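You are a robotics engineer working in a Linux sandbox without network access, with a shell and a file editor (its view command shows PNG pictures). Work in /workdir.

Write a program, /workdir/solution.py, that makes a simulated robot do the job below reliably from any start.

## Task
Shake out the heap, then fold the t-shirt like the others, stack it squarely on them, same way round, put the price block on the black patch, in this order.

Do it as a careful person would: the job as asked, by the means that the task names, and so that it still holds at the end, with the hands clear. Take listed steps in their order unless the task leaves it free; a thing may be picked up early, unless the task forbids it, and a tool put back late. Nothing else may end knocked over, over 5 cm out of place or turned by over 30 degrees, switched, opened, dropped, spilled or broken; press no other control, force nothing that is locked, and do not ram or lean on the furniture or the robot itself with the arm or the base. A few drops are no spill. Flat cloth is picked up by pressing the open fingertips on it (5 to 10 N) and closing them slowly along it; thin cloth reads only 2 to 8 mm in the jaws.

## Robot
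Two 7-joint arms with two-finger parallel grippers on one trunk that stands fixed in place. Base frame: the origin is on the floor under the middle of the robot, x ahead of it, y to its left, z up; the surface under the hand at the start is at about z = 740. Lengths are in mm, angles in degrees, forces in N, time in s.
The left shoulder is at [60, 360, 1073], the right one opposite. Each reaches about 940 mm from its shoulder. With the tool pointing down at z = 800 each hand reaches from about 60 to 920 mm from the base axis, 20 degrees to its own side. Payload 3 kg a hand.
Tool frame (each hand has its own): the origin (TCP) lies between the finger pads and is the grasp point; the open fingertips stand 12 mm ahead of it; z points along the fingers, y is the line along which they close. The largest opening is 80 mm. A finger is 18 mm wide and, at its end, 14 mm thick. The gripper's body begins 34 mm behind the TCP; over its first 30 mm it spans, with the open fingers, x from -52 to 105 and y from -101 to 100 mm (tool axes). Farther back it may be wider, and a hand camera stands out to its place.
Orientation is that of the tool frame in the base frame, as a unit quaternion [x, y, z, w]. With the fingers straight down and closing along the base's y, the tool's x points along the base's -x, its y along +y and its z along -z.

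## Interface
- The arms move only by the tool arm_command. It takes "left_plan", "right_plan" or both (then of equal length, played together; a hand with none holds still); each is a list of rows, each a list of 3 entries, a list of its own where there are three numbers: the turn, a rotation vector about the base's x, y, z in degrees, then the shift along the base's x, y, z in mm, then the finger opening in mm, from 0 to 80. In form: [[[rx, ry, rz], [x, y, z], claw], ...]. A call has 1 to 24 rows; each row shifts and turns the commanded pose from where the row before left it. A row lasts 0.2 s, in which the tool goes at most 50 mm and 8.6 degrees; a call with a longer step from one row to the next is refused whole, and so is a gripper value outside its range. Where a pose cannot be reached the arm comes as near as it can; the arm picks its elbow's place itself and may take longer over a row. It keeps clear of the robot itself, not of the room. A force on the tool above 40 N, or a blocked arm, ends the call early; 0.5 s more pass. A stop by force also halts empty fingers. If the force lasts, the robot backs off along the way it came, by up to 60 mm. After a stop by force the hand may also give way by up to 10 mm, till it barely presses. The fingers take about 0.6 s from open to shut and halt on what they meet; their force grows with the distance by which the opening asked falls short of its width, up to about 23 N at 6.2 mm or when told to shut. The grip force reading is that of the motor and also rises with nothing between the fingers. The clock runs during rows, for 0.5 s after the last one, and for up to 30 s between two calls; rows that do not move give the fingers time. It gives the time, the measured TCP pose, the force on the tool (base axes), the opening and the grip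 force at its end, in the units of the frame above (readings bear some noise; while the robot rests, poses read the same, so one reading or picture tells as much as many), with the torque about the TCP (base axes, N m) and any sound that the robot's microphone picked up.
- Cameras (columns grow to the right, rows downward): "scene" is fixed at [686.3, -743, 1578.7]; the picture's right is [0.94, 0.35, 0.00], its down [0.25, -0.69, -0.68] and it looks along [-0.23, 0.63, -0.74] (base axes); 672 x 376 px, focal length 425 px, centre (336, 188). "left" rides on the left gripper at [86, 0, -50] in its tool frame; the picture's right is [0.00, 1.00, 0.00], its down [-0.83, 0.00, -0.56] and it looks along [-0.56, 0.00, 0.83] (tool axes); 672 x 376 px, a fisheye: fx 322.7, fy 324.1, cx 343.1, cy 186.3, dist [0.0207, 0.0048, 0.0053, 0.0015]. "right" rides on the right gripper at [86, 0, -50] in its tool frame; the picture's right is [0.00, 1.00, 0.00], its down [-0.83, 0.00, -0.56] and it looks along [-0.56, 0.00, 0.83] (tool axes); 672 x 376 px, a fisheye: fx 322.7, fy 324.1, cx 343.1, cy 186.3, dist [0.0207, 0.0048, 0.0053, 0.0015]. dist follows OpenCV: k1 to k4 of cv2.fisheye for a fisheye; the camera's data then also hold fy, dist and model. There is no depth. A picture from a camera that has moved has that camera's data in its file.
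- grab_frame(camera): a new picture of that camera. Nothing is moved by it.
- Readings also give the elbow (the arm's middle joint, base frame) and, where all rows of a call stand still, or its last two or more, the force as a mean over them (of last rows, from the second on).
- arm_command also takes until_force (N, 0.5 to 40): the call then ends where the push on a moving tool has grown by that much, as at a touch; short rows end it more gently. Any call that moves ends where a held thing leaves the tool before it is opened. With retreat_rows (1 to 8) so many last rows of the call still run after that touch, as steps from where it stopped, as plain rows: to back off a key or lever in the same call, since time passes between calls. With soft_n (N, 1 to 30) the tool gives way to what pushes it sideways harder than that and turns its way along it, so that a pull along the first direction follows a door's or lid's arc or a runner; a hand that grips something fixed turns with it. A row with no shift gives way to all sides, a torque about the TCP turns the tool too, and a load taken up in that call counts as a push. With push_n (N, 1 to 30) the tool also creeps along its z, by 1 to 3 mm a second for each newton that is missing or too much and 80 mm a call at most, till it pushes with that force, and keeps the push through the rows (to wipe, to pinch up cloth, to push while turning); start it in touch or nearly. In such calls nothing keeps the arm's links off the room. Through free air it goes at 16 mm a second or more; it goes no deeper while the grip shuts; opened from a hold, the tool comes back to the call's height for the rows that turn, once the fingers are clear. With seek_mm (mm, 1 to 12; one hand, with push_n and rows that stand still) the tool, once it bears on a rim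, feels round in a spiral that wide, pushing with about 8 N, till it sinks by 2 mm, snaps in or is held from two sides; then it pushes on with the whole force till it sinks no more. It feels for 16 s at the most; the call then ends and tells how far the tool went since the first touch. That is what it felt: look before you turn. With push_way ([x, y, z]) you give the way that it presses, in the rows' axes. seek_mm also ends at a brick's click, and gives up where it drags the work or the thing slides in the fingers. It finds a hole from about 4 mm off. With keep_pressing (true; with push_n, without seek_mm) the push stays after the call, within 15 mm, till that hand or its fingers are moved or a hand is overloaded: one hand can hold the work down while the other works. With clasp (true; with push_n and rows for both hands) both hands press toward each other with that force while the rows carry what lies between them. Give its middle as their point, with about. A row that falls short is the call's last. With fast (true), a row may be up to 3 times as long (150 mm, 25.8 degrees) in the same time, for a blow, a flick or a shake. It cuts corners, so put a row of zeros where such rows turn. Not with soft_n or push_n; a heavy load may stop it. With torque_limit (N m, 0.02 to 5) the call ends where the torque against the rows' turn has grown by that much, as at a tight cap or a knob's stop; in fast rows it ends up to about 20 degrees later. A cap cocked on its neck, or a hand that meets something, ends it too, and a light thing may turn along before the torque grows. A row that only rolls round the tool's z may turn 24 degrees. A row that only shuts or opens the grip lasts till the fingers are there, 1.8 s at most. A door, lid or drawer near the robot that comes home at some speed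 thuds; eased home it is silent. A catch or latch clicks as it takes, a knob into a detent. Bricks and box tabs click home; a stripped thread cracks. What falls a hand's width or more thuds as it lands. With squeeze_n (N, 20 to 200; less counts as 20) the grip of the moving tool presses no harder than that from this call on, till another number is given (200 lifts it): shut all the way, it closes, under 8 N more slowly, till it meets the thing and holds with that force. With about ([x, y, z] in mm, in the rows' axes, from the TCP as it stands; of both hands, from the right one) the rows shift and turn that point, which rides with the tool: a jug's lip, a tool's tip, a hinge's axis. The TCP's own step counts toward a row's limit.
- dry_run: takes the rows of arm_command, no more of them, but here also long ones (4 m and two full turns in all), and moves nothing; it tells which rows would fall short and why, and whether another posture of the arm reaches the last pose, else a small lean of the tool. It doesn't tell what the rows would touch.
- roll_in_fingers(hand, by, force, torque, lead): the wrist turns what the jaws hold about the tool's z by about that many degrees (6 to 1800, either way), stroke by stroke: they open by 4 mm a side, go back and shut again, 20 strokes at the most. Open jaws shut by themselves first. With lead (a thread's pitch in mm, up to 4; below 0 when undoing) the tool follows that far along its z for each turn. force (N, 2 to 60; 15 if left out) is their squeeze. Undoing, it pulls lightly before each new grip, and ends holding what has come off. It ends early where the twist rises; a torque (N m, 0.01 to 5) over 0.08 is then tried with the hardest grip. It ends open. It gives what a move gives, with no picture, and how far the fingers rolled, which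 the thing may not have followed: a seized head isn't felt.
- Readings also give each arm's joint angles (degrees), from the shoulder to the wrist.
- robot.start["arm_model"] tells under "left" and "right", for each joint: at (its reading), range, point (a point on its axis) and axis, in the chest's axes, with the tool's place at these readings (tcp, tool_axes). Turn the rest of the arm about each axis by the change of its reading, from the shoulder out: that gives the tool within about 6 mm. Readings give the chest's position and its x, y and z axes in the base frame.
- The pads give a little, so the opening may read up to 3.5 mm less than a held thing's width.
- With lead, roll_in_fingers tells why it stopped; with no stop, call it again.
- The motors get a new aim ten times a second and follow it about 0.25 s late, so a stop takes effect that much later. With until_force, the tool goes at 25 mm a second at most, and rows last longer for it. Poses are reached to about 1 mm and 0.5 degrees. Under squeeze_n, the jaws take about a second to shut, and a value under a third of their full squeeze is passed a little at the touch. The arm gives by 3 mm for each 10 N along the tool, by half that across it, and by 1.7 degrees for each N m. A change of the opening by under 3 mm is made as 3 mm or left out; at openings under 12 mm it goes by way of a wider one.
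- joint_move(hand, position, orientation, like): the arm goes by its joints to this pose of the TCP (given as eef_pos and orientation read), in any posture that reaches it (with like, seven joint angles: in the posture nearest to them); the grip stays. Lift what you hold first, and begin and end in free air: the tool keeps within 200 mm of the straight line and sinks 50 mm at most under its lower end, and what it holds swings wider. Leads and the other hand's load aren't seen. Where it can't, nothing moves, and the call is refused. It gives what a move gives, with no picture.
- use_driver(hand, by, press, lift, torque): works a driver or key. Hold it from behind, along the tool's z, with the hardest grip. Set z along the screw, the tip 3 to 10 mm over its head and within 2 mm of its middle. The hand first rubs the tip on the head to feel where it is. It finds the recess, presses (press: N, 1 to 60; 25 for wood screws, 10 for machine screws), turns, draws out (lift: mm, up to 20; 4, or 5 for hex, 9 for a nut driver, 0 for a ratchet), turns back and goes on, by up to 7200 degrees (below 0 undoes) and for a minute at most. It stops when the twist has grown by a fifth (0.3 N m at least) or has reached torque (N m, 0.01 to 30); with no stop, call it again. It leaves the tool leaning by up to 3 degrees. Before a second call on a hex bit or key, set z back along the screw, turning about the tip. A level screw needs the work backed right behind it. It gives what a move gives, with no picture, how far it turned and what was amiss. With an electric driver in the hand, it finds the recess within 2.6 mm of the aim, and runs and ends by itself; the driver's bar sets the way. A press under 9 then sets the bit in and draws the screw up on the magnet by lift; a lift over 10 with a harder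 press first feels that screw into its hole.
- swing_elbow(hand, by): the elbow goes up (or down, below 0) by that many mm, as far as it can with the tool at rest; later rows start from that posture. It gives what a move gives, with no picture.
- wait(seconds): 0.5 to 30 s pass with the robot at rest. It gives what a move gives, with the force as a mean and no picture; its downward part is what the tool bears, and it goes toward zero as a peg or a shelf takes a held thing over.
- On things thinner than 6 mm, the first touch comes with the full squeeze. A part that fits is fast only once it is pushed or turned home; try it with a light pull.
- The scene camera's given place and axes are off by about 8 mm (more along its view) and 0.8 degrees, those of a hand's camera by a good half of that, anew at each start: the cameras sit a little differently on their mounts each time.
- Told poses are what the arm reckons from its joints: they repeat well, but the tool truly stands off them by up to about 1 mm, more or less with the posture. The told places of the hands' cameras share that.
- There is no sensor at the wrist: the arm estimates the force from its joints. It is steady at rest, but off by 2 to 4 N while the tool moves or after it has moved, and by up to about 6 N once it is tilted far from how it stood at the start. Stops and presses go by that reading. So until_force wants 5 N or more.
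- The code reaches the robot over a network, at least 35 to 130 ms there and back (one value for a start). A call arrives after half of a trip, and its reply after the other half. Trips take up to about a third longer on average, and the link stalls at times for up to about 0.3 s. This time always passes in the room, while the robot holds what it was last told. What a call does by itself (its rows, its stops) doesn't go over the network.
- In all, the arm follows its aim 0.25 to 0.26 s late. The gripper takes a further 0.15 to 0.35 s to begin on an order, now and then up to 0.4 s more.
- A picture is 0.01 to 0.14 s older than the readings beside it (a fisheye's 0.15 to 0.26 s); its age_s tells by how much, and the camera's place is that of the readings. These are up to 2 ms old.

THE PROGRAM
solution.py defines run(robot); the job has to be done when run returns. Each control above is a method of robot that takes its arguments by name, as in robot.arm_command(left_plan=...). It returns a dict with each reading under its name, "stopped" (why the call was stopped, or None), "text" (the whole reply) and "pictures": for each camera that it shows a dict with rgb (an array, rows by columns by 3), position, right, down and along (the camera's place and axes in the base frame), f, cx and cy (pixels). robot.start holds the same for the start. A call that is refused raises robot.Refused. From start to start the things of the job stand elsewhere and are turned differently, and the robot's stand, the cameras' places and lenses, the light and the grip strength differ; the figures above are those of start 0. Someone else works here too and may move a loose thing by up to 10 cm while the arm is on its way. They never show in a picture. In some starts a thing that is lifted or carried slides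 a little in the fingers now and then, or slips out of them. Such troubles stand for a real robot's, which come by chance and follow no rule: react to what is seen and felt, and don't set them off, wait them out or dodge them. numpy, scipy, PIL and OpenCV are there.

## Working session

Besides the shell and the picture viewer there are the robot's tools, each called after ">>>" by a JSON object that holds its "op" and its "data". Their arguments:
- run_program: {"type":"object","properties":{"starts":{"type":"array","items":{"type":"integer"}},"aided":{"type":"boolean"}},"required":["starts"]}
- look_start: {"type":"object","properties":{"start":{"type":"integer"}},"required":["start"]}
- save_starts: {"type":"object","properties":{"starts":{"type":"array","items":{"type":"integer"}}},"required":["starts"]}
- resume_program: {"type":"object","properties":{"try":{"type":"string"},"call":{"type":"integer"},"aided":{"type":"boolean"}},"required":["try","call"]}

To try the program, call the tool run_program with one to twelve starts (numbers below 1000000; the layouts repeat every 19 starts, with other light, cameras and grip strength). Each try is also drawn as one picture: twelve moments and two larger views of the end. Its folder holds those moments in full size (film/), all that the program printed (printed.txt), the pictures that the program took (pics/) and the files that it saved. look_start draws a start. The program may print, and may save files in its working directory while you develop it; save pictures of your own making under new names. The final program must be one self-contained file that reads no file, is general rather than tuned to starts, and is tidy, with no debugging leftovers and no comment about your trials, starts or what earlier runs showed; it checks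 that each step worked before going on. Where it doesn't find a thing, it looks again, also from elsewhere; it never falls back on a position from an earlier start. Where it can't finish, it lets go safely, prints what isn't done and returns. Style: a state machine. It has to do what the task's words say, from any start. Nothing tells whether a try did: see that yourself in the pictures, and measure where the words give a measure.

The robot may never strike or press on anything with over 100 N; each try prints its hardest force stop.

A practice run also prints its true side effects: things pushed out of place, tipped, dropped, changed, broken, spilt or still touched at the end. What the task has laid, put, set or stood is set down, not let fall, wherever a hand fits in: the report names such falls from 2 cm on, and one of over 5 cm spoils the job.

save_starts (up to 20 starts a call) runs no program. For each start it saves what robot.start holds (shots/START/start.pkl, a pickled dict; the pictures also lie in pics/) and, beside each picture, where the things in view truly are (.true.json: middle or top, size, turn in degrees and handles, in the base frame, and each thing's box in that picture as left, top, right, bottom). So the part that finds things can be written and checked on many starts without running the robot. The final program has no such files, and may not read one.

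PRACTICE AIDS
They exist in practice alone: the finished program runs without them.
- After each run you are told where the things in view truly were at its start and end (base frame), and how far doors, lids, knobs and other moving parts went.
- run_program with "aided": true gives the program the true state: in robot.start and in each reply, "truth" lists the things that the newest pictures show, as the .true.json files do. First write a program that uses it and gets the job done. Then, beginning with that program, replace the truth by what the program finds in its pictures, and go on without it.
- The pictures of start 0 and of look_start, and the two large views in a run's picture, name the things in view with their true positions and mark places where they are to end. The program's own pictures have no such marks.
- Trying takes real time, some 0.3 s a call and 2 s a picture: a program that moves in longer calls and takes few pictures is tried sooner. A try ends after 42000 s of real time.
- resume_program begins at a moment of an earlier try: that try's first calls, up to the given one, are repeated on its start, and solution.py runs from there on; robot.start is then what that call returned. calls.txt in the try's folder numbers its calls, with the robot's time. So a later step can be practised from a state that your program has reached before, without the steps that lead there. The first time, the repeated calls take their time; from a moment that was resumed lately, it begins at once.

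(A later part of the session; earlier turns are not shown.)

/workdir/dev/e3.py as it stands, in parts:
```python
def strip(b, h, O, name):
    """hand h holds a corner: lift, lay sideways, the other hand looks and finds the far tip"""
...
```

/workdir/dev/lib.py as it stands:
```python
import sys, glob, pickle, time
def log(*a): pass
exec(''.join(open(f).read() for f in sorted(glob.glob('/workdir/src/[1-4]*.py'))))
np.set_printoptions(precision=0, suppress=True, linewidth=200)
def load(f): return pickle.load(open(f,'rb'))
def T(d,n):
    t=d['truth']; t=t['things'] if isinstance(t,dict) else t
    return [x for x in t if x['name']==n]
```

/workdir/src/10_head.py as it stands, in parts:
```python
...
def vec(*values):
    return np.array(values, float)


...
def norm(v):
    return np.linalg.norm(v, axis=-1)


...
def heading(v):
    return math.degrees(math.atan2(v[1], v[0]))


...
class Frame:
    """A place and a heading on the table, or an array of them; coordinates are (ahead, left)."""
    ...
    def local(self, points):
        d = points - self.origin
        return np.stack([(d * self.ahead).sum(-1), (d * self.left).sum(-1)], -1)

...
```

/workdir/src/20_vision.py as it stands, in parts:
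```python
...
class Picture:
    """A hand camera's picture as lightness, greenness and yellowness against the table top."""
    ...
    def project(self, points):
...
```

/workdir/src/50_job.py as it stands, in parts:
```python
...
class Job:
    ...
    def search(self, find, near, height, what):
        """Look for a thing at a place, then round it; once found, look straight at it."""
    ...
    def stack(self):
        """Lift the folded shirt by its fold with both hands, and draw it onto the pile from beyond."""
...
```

```bash
cd /workdir && cat > dev/hg.py <<'EOF'
#!/usr/bin/env python3
"""hg.py RUN... : neck and hem offsets from the hands on the table, hanging, laid and let go"""
exec(open('/workdir/dev/lib.py').read())
import re
rows=[]
for run in sys.argv[1:]:
  for d in sorted(glob.glob(f'/workdir/runs/{run}*'),key=lambda d:int(d.split('start')[1])):
    for S in open(d+'/log.txt').read().split('== stack ')[1:]:
        if '== check_stack' not in S or 'TROUBLE' in S.split('== check_stack')[0]: continue
        S=S.split('STACK')[0]; H=None; out=[]; tr=None
        for l in S.split('\n'):
            m=re.search(r'\] stack(\S*) \|l \[(-?\d+),(-?\d+),(\d+)\].*? w([\d.]+) .*\|r \[(-?\d+),(-?\d+),(\d+)\].*? w([\d.]+) ',l)
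            if m and 'look' not in m[1] and 'release' not in m[1]:
                a=vec(*m.groups()[1:]).reshape(2,4); H=Frame(a[:,:2].mean(0),heading(a[0]-a[1])-90); z=a[:,2].mean(); w=a[:,3]; apart=norm(a[0,:2]-a[1,:2])
                if z<770: out=[np.c_[H.local(tr[:,:2]),tr[:,2]-z]]; w0=w; a0=apart
            m=re.search(r'pic \S+_stack (\w+) \S+ \S+ (\[\[.*)',l)
            if m:
                tr=np.array(eval(m[2]),float)
                if m[1]=='scene' or 'check_stack' in l: out.append(np.c_[H.local(tr[:,:2]),tr[:,2]-z])
        if len(out)==4: rows.append((d[-12:].strip('/'),np.array(out),w0,a0,H.origin[1]>-130))
N=np.array([r[1][:,4,1] for r in rows]); Hm=np.array([r[1][:,:2,1].mean(1) for r in rows]); far=np.array([r[4] for r in rows])
for r in rows[-19:]: print(r[0],'neck',r[1][:,4,1],'hem',r[1][:,:2,1].mean(1),'hang neck',r[1][1,4],'hem',r[1][1,0],r[1][1,1],'w',r[2].tolist())
np.set_printoptions(precision=2)
print('mean',N.mean(0),'far',N[far].mean(0),'near',N[~far].mean(0),'sd',N.std(0)); print('hem mean',Hm.mean(0),Hm.std(0))
def fit(n,*X):
    X=np.c_[tuple(X)+(np.ones(len(N)),)]; c=np.linalg.lstsq(X,N[:,3],rcond=None)[0]; print(n,c,round((N[:,3]-X@c).std(),1))
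dw=np.array([r[2][0]-r[2][1] for r in rows]); hz=np.array([r[1][1,0,2]-r[1][1,1,2] for r in rows]); hx=np.array([r[1][1,0,0]-r[1][1,1,0] for r in rows])
fit('table',N[:,0]); fit('table+hem+dw',N[:,0],Hm[:,0],dw); fit('hang',N[:,1]); fit('hang+table',N[:,1],N[:,0]); fit('hang+hem',N[:,1],Hm[:,1],hz,hx); fit('laid',N[:,2]); print(len(N))
EOF
python3 dev/hg.py 047 048 049 050; python3 - <<'EOF'
exec(open('/workdir/dev/lib.py').read())
ims=[]
fs=sorted(glob.glob('/workdir/runs/050_start147/v_*_block.pkl'),key=lambda f:int(f.split('v_')[1].split('_')[0]))
fs=[f for f in sorted(glob.glob('/workdir/runs/050_start147/v_0[45]*'))]+fs
for f in fs:
    D=load(f); P=Picture(D['pic'],D['mount']); b=T(D,'price block')
    if not b: continue
    print(f[-22:],{k:v for k,v in b[0].items() if k not in('name','box')})
    u,v=P.project(np.array(b[0]['centre'])[None]); im=cv2.getRectSubPix(np.ascontiguousarray(D['pic']['rgb'][...,::-1]),(130,130),(float(u[0]),float(v[0]))); ims.append(cv2.resize(im,(230,230),interpolation=cv2.INTER_CUBIC))
cv2.imwrite('/tmp/a.png',np.hstack(ims))
EOF
```

```text
050_start136 neck [-4.  5. 14. 14.] hem [-22. -10.  -0.   0.] hang neck [   8.    5. -178.] hem [  -4.   25. -166.] [  -4.  -45. -154.] w [7.0, 7.6]
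050_start137 neck [-2. -5.  4.  5.] hem [-19.  -8.  -8.  -8.] hang neck [  25.   -5. -190.] hem [   3.   31. -170.] [   2.  -47. -150.] w [5.7, 6.3]
050_start138 neck [2. 3. 9. 5.] hem [-13.  -6.  -3.  -7.] hang neck [  17.    3. -184.] hem [  -2.   37. -170.] [   2.  -49. -150.] w [7.8, 8.5]
050_start139 neck [-0. 22. 24. 23.] hem [0. 5. 5. 5.] hang neck [   3.   22. -187.] hem [  -9.   42. -160.] [ -12.  -31. -150.] w [6.9, 6.7]
050_start140 neck [-2.  5. 11. 15.] hem [-8.  2.  8. 10.] hang neck [  13.    5. -178.] hem [  -5.   49. -170.] [   1.  -44. -170.] w [8.9, 7.0]
050_start141 neck [-0. 23. 29. 28.] hem [-14.  -2.  -1.  -1.] hang neck [  17.   23. -178.] hem [   1.   49. -168.] [  -5.  -53. -162.] w [7.9, 8.5]
050_start141 neck [ -1. -12.  -8.  -8.] hem [1. 4. 5. 5.] hang neck [  16.  -12. -188.] hem [   0.   48. -171.] [  -0.  -40. -148.] w [5.8, 6.9]
050_start142 neck [-2. -7. -3. -3.] hem [ -5. -12. -11. -10.] hang neck [  18.   -7. -186.] hem [  -4.   42. -170.] [   3.  -67. -170.] w [6.2, 6.0]
050_start145 neck [ 1.  8. 13. 11.] hem [-4.  2.  2.  1.] hang neck [   7.    8. -185.] hem [ -13.   41. -153.] [ -15.  -37. -155.] w [7.3, 6.6]
050_start145 neck [-4. -8. -3. -8.] hem [4. 4. 8. 5.] hang neck [  20.   -8. -186.] hem [  -1.   48. -156.] [   2.  -39. -156.] w [6.6, 7.7]
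050_start147 neck [-2. -8. -3. -9.] hem [ 4.  9. 10.  6.] hang neck [  23.   -8. -184.] hem [  -8.   28. -160.] [  -0.  -10. -140.] w [6.7, 7.4]
050_start147 neck [-5. 10. 19. 20.] hem [-8.  2. 16. 16.] hang neck [  18.   10. -192.] hem [  -2.   42. -173.] [  -8.  -38. -156.] w [6.3, 7.0]
050_start148 neck [ 6. 12. 20. 16.] hem [-13. -11.  -3.  -4.] hang neck [  31.   12. -184.] hem [   4.   26. -162.] [   7.  -49. -158.] w [7.3, 6.8]
050_start148 neck [-2. -8. -3. -4.] hem [3. 2. 8. 5.] hang neck [  18.   -8. -183.] hem [   1.   44. -158.] [   0.  -39. -151.] w [8.4, 7.8]
050_start149 neck [-0. -0.  5.  3.] hem [ 2.  4. 11. 11.] hang neck [   7.   -0. -186.] hem [   0.   53. -172.] [  -8.  -45. -164.] w [6.7, 6.1]
050_start149 neck [ 5. 12. 24. 23.] hem [ 3. -5.  0.  0.] hang neck [  15.   12. -177.] hem [  -6.   38. -163.] [   5.  -48. -165.] w [8.4, 5.8]
050_start149 neck [1. 4. 7. 6.] hem [-1.  4.  9.  9.] hang neck [  35.    4. -183.] hem [   4.   45. -167.] [  -0.  -37. -167.] w [7.0, 7.0]
050_start151 neck [ 4.  8. 17. 16.] hem [-14.  -5.  -2.  -2.] hang neck [  26.    8. -180.] hem [   3.   38. -173.] [   7.  -47. -156.] w [7.0, 7.8]
050_start151 neck [ 4. -1. -3. -4.] hem [-12.  -1.  -5.  -5.] hang neck [  27.   -1. -181.] hem [   1.   43. -170.] [   5.  -46. -160.] w [6.7, 6.7]
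mean [-0.13  1.36  5.93  4.98] far [-0.04  1.45  6.26  5.52] near [-0.23  1.25  5.56  4.37] sd [ 4.63  8.17  9.87 10.55]
hem mean [-5.27 -2.33 -0.8  -1.25] [7.19 5.8  7.39 7.55]
table [0.64 5.07] 10.1
table+hem+dw [ 0.73 -0.52  2.32  1.94] 9.3
hang [1.18 3.38] 4.3
hang+table [ 1.2  -0.07  3.35] 4.3
hang+hem [ 1.2  -0.1  -0.1  -0.23  2.22] 4.0
laid [ 1.05 -1.22] 2.1
45
art147/v_04_survey.pkl {'centre': [294.0, -251.0, 755.0], 'size': [50.0, 30.0, 30.0], 'yaw': -108.0, 'tilt': 0, 'foot_top_z': [740.0, 770.0]}
art147/v_05_survey.pkl {'centre': [294.0, -251.0, 755.0], 'size': [50.0, 30.0, 30.0], 'yaw': -108.0, 'tilt': 0, 'foot_top_z': [740.0, 770.0]}
7/v_83_place_block.pkl {'centre': [294.0, -251.0, 755.0], 'size': [50.0, 30.0, 30.0], 'yaw': -108.0, 'tilt': 0, 'foot_top_z': [740.0, 770.0]}
7/v_84_place_block.pkl {'centre': [294.0, -251.0, 755.0], 'size': [50.0, 30.0, 30.0], 'yaw': -108.0, 'tilt': 0, 'foot_top_z': [740.0, 770.0]}
7/v_85_place_block.pkl {'centre': [325.0, -273.0, 755.0], 'size': [50.0, 30.0, 30.0], 'yaw': -117.0, 'tilt': 90, 'foot_top_z': [740.0, 770.0]}
7/v_86_place_block.pkl {'centre': [325.0, -273.0, 755.0], 'size': [50.0, 30.0, 30.0], 'yaw': -117.0, 'tilt': 90, 'foot_top_z': [740.0, 770.0]}
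7/v_87_check_block.pkl {'centre': [366.0, -446.0, 769.0], 'size': [50.0, 30.0, 30.0], 'yaw': -95.0, 'tilt': 90, 'foot_top_z': [754.0, 784.0]}
7/v_88_check_block.pkl {'centre': [366.0, -446.0, 769.0], 'size': [50.0, 30.0, 30.0], 'yaw': -95.0, 'tilt': 90, 'foot_top_z': [754.0, 784.0]}
```

View /tmp/a.png

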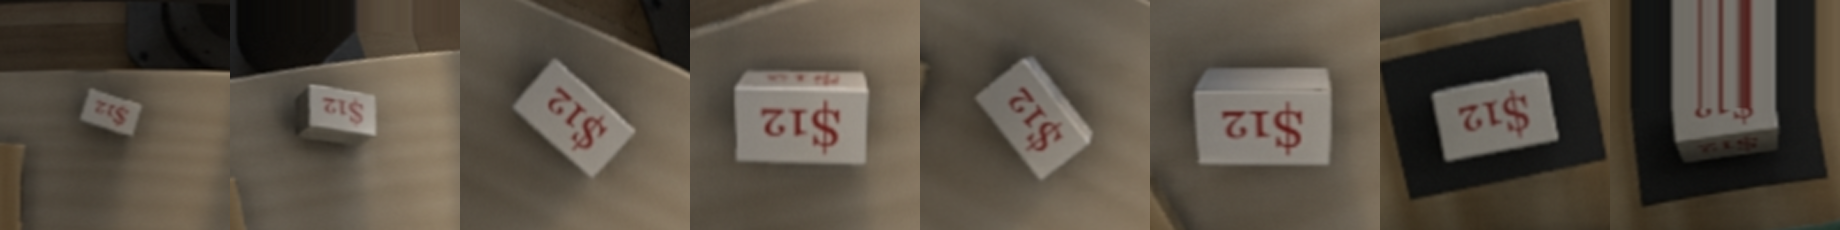

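```bash
cd /workdir
grep -l "left the tool" runs/*/log.txt | tr '\n' ' '; grep -h "left the tool" -B1 runs/04[4-9]*/log.txt runs/050*/log.txt | grep "^#" | cut -c1-110; python3 - <<'EOF'
import glob,re
for d in sorted(glob.glob('/workdir/runs/04[89]*')+glob.glob('/workdir/runs/050*')):
    L=open(d+'/log.txt').read(); Q=lambda l:[eval(x) for x in re.findall(r'q(\[.*?\])',l)]
    for a,b in zip(re.findall(r'fold_half/turn_over \|.*',L),re.findall(r'fold_half/turn_over/release \|.*',L)):
        a,b=Q(a),Q(b)
        if min(a[0][5],a[1][5])<-12: print(d[-12:],*[(x[2],x[4],x[5]) for x in a],'->',*[(x[2],x[4],x[5]) for x in b])
EOF
grep -h -B1 "straighten" runs/04[89]*/log.txt runs/050*/log.txt | grep -o "q\[[^]]*\]" | paste - - - - | awk '{print $1,$3,"  ",$2,$4}' | head -14
```

```text
runs/039_start57/log.txt runs/049_start132/log.txt runs/050_start147/log.txt #304 [2023s 413] draw_out |l [535,306,1021] Fz-0.6 w0.0 q[21,-9,-14,136,-3,52,-61] Ey368
#197 [1603s 278] take_off |r [587,-308,814] Fz4.3 w16.6 q[4,23,1,131,-1,26,-90] Ey-343
#489 [3673s 678] place_block |r [305,-280,797] Fz-0.5 w40.0 q[6,2,11,168,14,29,19] Ey-336
048_start114 (44, 33, -28) (-12, 0, -17) -> (34, 39, 15) (36, -4, 8)
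048_start116 (0, 8, -17) (32, 24, -27) -> (32, 8, 11) (47, 30, 12)
048_start120 (21, 15, -25) (3, 11, -24) -> (47, 22, 11) (48, 6, 6)
048_start121 (23, 21, -25) (5, 9, -20) -> (42, 24, 11) (38, 9, 12)
049_start125 (5, 9, -23) (32, 32, -29) -> (50, 0, 8) (43, 34, 9)
049_start126 (27, 23, -26) (3, 12, -20) -> (42, 26, 12) (36, 9, 10)
049_start127 (13, 13, -20) (18, 16, -20) -> (36, 16, 13) (34, 20, 13)
049_start128 (3, 11, -20) (29, 23, -28) -> (38, 9, 9) (49, 32, 10)
049_start133 (12, 5, -20) (11, 13, -20) -> (42, 8, 12) (36, 15, 11)
049_start133 (-15, -33, -20) (23, 21, -21) -> (54, -34, 14) (29, 25, 14)
049_start135 (-3, 4, -18) (40, 37, -28) -> (35, 2, 10) (25, 38, 14)
050_start139 (40, 36, -29) (2, 12, -20) -> (29, 39, 13) (37, 9, 9)
050_start139 (-34, -43, -30) (6, 15, -21) -> (-25, -131, -33) (35, 16, 9)
050_start140 (35, 28, -28) (0, 9, -19) -> (39, 34, 12) (37, 6, 9)
050_start145 (7, 11, -22) (19, 14, -21) -> (42, 9, 9) (37, 18, 13)
050_start145 (10, -15, -25) (-14, 3, -18) -> (70, -20, 14) (37, -7, 7)
050_start147 (12, 14, -24) (14, 18, -24) -> (46, 14, 8) (44, 15, 9)
050_start147 (12, 11, -24) (11, 15, -25) -> (49, 11, 9) (47, 13, 8)
050_start149 (-21, -6, -3) (61, 68, -22) -> (14, 1, 14) (8, 34, 26)
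q[12,14,7,88,-1,105,1] q[12,14,7,88,-1,105,1]    q[27,12,-27,126,8,44,-5] q[5,10,-5,126,1,44,-1]
q[0,6,5,99,0,102,1] q[0,6,5,99,0,102,0]    q[38,14,-38,126,12,45,-9] q[3,11,-3,126,1,44,-1]
q[-21,11,-14,126,4,44,-3] q[-21,11,-14,126,3,44,-2]    q[23,39,23,61,-6,80,-73] q[37,37,1,60,8,80,-79]
q[-1,2,3,104,0,101,0] q[-1,2,3,104,0,101,0]    q[38,13,-39,126,12,45,-9] q[3,10,-3,126,1,44,-1]
q[-17,9,23,97,-2,102,2] q[-1,8,6,97,0,101,0]    q[1,10,-1,126,0,43,0] q[1,10,-1,126,0,43,0]
q[-79,15,44,126,-14,45,10] q[0,13,-35,126,10,44,-7]    q[33,35,9,69,-5,84,3] q[33,35,9,69,-5,84,3]
q[0,13,-35,126,11,44,-8] q[0,13,-35,126,11,44,-8]    q[37,38,11,66,-6,96,3] q[37,38,11,66,-6,96,3]
q[0,13,-35,126,11,44,-8] q[0,13,-35,126,11,44,-8]    q[36,37,11,65,-7,83,3] q[36,38,11,64,-7,84,3]
q[0,13,-35,126,10,44,-7] q[0,13,-35,126,10,44,-7]    q[24,39,9,62,-6,88,3] q[25,39,9,62,-6,88,3]
q[0,13,-35,126,11,44,-8] q[0,13,-35,126,11,44,-8]    q[14,39,7,62,-4,84,2] q[14,39,7,62,-4,84,2]
q[0,13,-35,126,10,44,-7] q[0,13,-35,126,10,44,-7]    q[13,39,6,63,-4,90,2] q[13,39,6,63,-4,90,2]
q[0,13,-35,126,10,44,-7] q[0,13,-35,126,10,44,-7]    q[23,49,10,62,-7,95,4] q[23,49,10,62,-7,95,4]
q[0,13,-35,126,11,44,-8] q[0,13,-35,126,11,44,-8]    q[13,47,6,64,-4,83,2] q[13,47,6,64,-4,83,2]
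q[0,13,-35,126,11,44,-8] q[0,13,-35,126,11,44,-8]    q[15,42,7,69,-5,66,2] q[15,42,7,69,-5,66,2]
```

```bash
cd /workdir; wc -l src/*; cat src/10_head* src/40_arms*; cat dev/b.sh dev/sub.py; cat /tmp/stop.py
```

```text
  144 src/10_head.py
  340 src/20_vision.py
  120 src/30_plan.py
  153 src/40_arms.py
  654 src/50_job.py
 1411 total
"""Shake out a t-shirt, fold it, stack it on the pile and put the price block on its patch.

The shirt is spread face down with its hem away from the robot, its sides are folded in and its
hem is brought up to the collar. Both hands then lift it by the fold and lay it, front up, on the
pile. Only one arm reaches the pile where it stands, so its board is slid between the arms for
that step and slid home again. Lengths are in mm, angles in degrees, all in the base frame.
"""
import math
from collections import Counter, namedtuple
from contextlib import suppress

import cv2
import numpy as np
from scipy import ndimage as ndi
from scipy.optimize import least_squares
from scipy.spatial.transform import Rotation

HANDS = LEFT, RIGHT = 'left', 'right'
OTHER = {LEFT: RIGHT, RIGHT: LEFT}
SIDE = {LEFT: 1, RIGHT: -1}
SHOULDER = {LEFT: np.array([60., 360., 1073.]), RIGHT: np.array([60., -360., 1073.])}
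CAMERA_IN_TOOL = (86, 0, -50)
CAMERA_PITCH = 34

TABLE_Z = 740
BOARD_Z = 754
BLOCK_HEIGHT = 30
PILE_Z = 793
SHELF_Z, SHELF_DEPTH = 1300, 360    # a wrist stays below this, or this far from the wall

# Rectangles are (back, front, half width) in the frame of their thing.
PATCH = (-35, 35, 50)
BOARD = (-45, 285, 110)             # in the frame of the patch
PILE_ON_BOARD = 165
BOARD_MIDDLE = 120
PRESS_ON_BOARD = -15
ROOM_BEHIND = 610                   # the table goes on at least this far from the patch
TRAIL = .09                         # its turn for each mm that it is dragged sideways by the patch
BLOCK = (-25, 25, 15)
FOLDED = (-100, 100, 90)
PRINT_ON_PILE, NECK_ON_PILE = (-51, 0), (84, 0)
OPEN_FINGERS = (-12, 12, 58)
GRIPPER = (-105, 52, 101)

# The spread shirt, from its middle: (toward the hem, to the side).
COLLAR_POINT = (-195, 50)
_HALF_SHIRT = np.array([(195, 0), (195, 142), (-37, 142), (-29, 178), (-95, 210), (-153, 128),
                        COLLAR_POINT, (-182, 28), (-179, 0)], float)
_NECK_LINE = _HALF_SHIRT[:4:-1]
SHIRT = np.vstack([_HALF_SHIRT, _HALF_SHIRT[::-1] * (1, -1)])


class Trouble(Exception):
    """A step could not be carried out."""


# ---------------------------------------------------------------- geometry

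def vec(*values):
    return np.array(values, float)


def at(point, z):
    return vec(point[0], point[1], z)


def norm(v):
    return np.linalg.norm(v, axis=-1)


def unit(v):
    return v / (norm(v) + 1e-9)


def way(angle):
    return np.stack([np.cos(np.radians(angle)), np.sin(np.radians(angle))], -1)


def heading(v):
    return math.degrees(math.atan2(v[1], v[0]))


def wrap(angle, period=360):
    return (angle + period / 2) % period - period / 2


class Frame:
    """A place and a heading on the table, or an array of them; coordinates are (ahead, left)."""

    def __init__(self, origin, angle):
        self.origin, self.angle = np.array(origin, float), angle
        self.ahead, self.left = way(angle), way(angle + 90)

    def __getitem__(self, index):
        return Frame(self.origin[index], self.angle[index])

    def point(self, ahead, left=0):
        return self.origin + np.multiply(ahead, self.ahead) + np.multiply(left, self.left)

    def points(self, local):
        return self.point(local[..., :1], local[..., 1:])

    def local(self, points):
        d = points - self.origin
        return np.stack([(d * self.ahead).sum(-1), (d * self.left).sum(-1)], -1)

    def moved(self, ahead=0, left=0, turn=0):
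        return Frame(self.point(ahead, left), self.angle + turn)

    def corners(self, rect):
        return [self.point(a, side * rect[2]) for a in rect[:2] for side in (1, -1)]

    def distance(self, rect, points):
        """How far points lie outside a rectangle of this frame; below 0 inside it."""
        p = self.local(points)
        a = np.abs(p[..., 0] - (rect[0] + rect[1]) / 2) - (rect[1] - rect[0]) / 2
        b = np.abs(p[..., 1]) - rect[2]
        return np.hypot(a.clip(0), b.clip(0)) + np.maximum(a, b).clip(None, 0)


def bounding_frame(points, near_angle):
    """The smallest rectangle round points: its frame, its length and its width."""
    centre, _, angle = cv2.minAreaRect(points.astype('f4'))
    frame = Frame(centre, near_angle + wrap(angle - near_angle, 90))
    return (frame, *np.ptp(frame.local(points), axis=0))


def span(hand, point):
    """Level distance from a hand's shoulder."""
    return norm(point[..., :2] - SHOULDER[hand][:2])


def bearing(hand, point):
    return heading(point[:2] - SHOULDER[hand][:2])


def nearer_hand(point):
    return min(HANDS, key=lambda hand: span(hand, point))


def jaw_yaw(direction, near):
    """The yaw nearest to near at which the jaws close along a direction."""
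    return near + wrap(heading(direction) - 90 - near, 180)


# ---------------------------------------------------------------- moving the arms

# The fingers point down and close across yaw; their tips lean by the level vector lean (degrees).
# What is left out stays as it is.
Pose = namedtuple('Pose', 'position yaw lean opening', defaults=(None,) * 4)
UPRIGHT = vec(0, 0)


def rotation_of(yaw, lean):
    return (Rotation.from_rotvec([lean[1], -lean[0], 0], degrees=True)
            * Rotation.from_euler('z', yaw, degrees=True) * Rotation.from_quat([0, 1, 0, 0]))


def wrist_of(position, lean):
    return position - 207 * rotation_of(0, lean).apply([0, 0, 1])


def stretch(hand, position, lean):
    """The distance from shoulder to wrist that a pose of the tool asks for."""
    axis = rotation_of(0, lean).apply([0, 0, 1])
    wrist = wrist_of(position, lean) - SHOULDER[hand]
    along = wrist @ axis
    return math.hypot(along, norm(wrist - along * axis) - 88)


def reaching(hand, position, lean):
    """The lean, turned outward or inward no more than the arm's reach asks for."""
    change = way(bearing(hand, position)) * (1 if span(hand, position) > 500 else -1)
    leans = (lean + degrees * change for degrees in range(50))
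    return next((each for each in leans if 240 < stretch(hand, position, each) < 705), lean)


def lifted(pose, by):
    return pose._replace(position=pose.position + (0, 0, by))


def upright_on(frame, ahead, left, z):
    """A pose of the right hand with level fingertips across a frame, leaning only to keep its wrist bent and in reach."""
    point = frame.point(ahead, left)
    tilts = np.arange(np.clip((span(RIGHT, point) - 560) / 14, -15, 0), 25)
    tilt = next((t for t in tilts if stretch(RIGHT, at(point, z), t * frame.ahead) < 700), 25)
    return Pose(at(point, z + abs(tilt) / 9), frame.angle, tilt * frame.ahead, 80)


def looking(hand, target, height, layout, turn=0):
    """A pose from which the hand's camera looks down on a place, as steeply as it can."""
    yaw = bearing(hand, target) + turn
    for slant in range(4, 60, 2):
        lean = way(yaw) * (slant + 3 - CAMERA_PITCH)
        camera = at(target - way(yaw) * height * math.tan(math.radians(slant)), TABLE_Z + height)
        position = camera - rotation_of(yaw, lean).apply(CAMERA_IN_TOOL)
        if stretch(hand, position, lean) < 690 and (layout is None or layout.headroom(wrist_of(position, lean)) > 0):
            break
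    return Pose(position, yaw, lean, 80)


class Arms:
    """Gathers straight moves of one hand or both into rows, and runs them."""

    def __init__(self, robot):
        self.robot = robot
        self.aim = {hand: Pose(yaw=0, opening=80) for hand in HANDS}
        self.mount_errors = {hand: np.zeros(6) for hand in HANDS}
        self.take(robot.start)

    def take(self, reading):
        """Carry on from where the hands are."""
        self.reading, self.steps = reading, []
        for hand in HANDS:
            rotation = Rotation.from_quat(reading[hand + '_orientation'])
            axis = rotation.apply([0, 0, 1])
            lean = unit(axis[:2]) * math.degrees(math.atan2(norm(axis[:2]), -axis[2]))
            turn = (rotation_of(self.aim[hand].yaw, lean).inv() * rotation).as_rotvec(degrees=True)[2]
            self.aim[hand] = Pose(vec(*reading[hand + '_eef_pos']), self.aim[hand].yaw - turn, lean, self.aim[hand].opening)
        self.reached = dict(self.aim)

    def forget(self):
        """Drop the moves gathered so far."""
        self.aim, self.steps = dict(self.reached), []

    def position(self, hand):
        return self.aim[hand].position

    def width(self, hand):
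        return self.reading[hand + '_width']

    def to(self, goals, pace=45):
        """Add a move to goals (hand: Pose), at no more than pace mm a row, and slowly down to the table."""
        starts, ends, count = dict(self.aim), {}, 1
        for hand, goal in goals.items():
            end = Pose(*(old if new is None else new for old, new in zip(starts[hand], goal)))
            end = ends[hand] = end._replace(lean=reaching(hand, end.position, end.lean))
            turn = math.hypot(end.yaw - starts[hand].yaw, norm(end.lean - starts[hand].lean))
            travel = end.position - starts[hand].position
            sinking = -travel[2] / 12 if end.position[2] < PILE_Z + 12 else 0
            count = max(count, math.ceil(max(norm(travel) / pace, turn / 7.5, sinking)))
        for share in np.arange(1, count + 1) / count:
            step = {}
            for hand, end in ends.items():
                before = self.aim[hand]
                now = self.aim[hand] = Pose(*(a + share * (b - a) for a, b in zip(starts[hand][:3], end)), end.opening)
                turn = rotation_of(now.yaw, now.lean) * rotation_of(before.yaw, before.lean).inv()
                step[hand] = [turn.as_rotvec(degrees=True).tolist(), (now.position - before.position).tolist(), float(now.opening)]
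            self.steps.append((step, dict(self.aim)))
        return self

    def shift(self, hands, offset, pace=45):
        return self.to({hand: Pose(self.position(hand) + offset) for hand in hands}, pace)

    def rise(self, hands, z):
        low = {hand: Pose(at(self.position(hand), z)) for hand in hands if self.position(hand)[2] < z}
        return self.to(low) if low else self

    def grip(self, hands, opening):
        return self.to({hand: Pose(opening=opening) for hand in hands})

    def go(self, **options):
        """Run the gathered moves, and check that the hands got there."""
        steps, goal = self.steps, dict(self.aim)
        for first in range(0, len(steps), 24):
            part = steps[first:first + 24]
            plans = {hand + '_plan': [step.get(hand, [[0, 0, 0], [0, 0, 0], float(aim[hand].opening)]) for step, aim in part]
                     for hand in HANDS if any(hand in step for step, _ in part)}
            verdict = self.robot.dry_run(**plans)['text']
            in_step = len(plans) == 2 and 'the other arm' in verdict      # a dry run takes the other arm to stand still
            if 'fall short' in verdict and not in_step:
                self.forget()
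                raise Trouble('a move is out of reach')
            reading = self.robot.arm_command(**plans, **options)
            self.aim = dict(part[-1][1])
            self.take(reading)
            if self.reading['stopped']:
                if 'until_force' in options:
                    return
                raise Trouble(self.reading['stopped'])
        if any(norm(self.position(hand) - goal[hand].position) > 25 for hand in HANDS):
            raise Trouble('a hand did not get to its place')

    def straighten(self):
        """Bring back up an elbow that has drifted aside, toward the room or the other arm."""
        for hand in HANDS:
            joints, aim = self.reading[hand + '_joint angles'], self.aim[hand]
            if abs(joints[2]) > 22:
                facing = bearing(hand, wrist_of(aim.position, aim.lean))
                with suppress(self.robot.Refused):
                    self.take(self.robot.joint_move(hand=hand, position=self.reading[hand + '_eef_pos'],
                                                    orientation=self.reading[hand + '_orientation'],
                                                    like=[facing, 15, 0, joints[3], 0, joints[5], facing - aim.yaw]))

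    def picture(self, hand):
        return Picture(self.robot.grab_frame(camera=hand)['pictures'][hand], self.mount_errors[hand])

#!/bin/bash
cd /workdir
if [ "$1" = final ]; then cat src/*.py | grep -v '^ *log(' > solution.py; else cat src/*.py dev/hook.py "$@" > solution.py; fi
python3 -m py_compile solution.py
def sub(f, a, b, n=1):
    s=open(f).read(); assert s.count(a)==n, (f, a, s.count(a)); open(f,'w').write(s.replace(a,b))
H='src/10_head.py'; V='src/20_vision.py'; P='src/30_plan.py'; A='src/40_arms.py'; J='src/50_job.py'
def variant(robot):
    global FORCE
    b = _truth(robot.start, 'price block')
    FORCE = bool(b) and b[0]['centre'][0] < 480 and round(robot.start['right_eef_pos'][0]) % 2 == 0
    log('VARIANT', int(FORCE))
```

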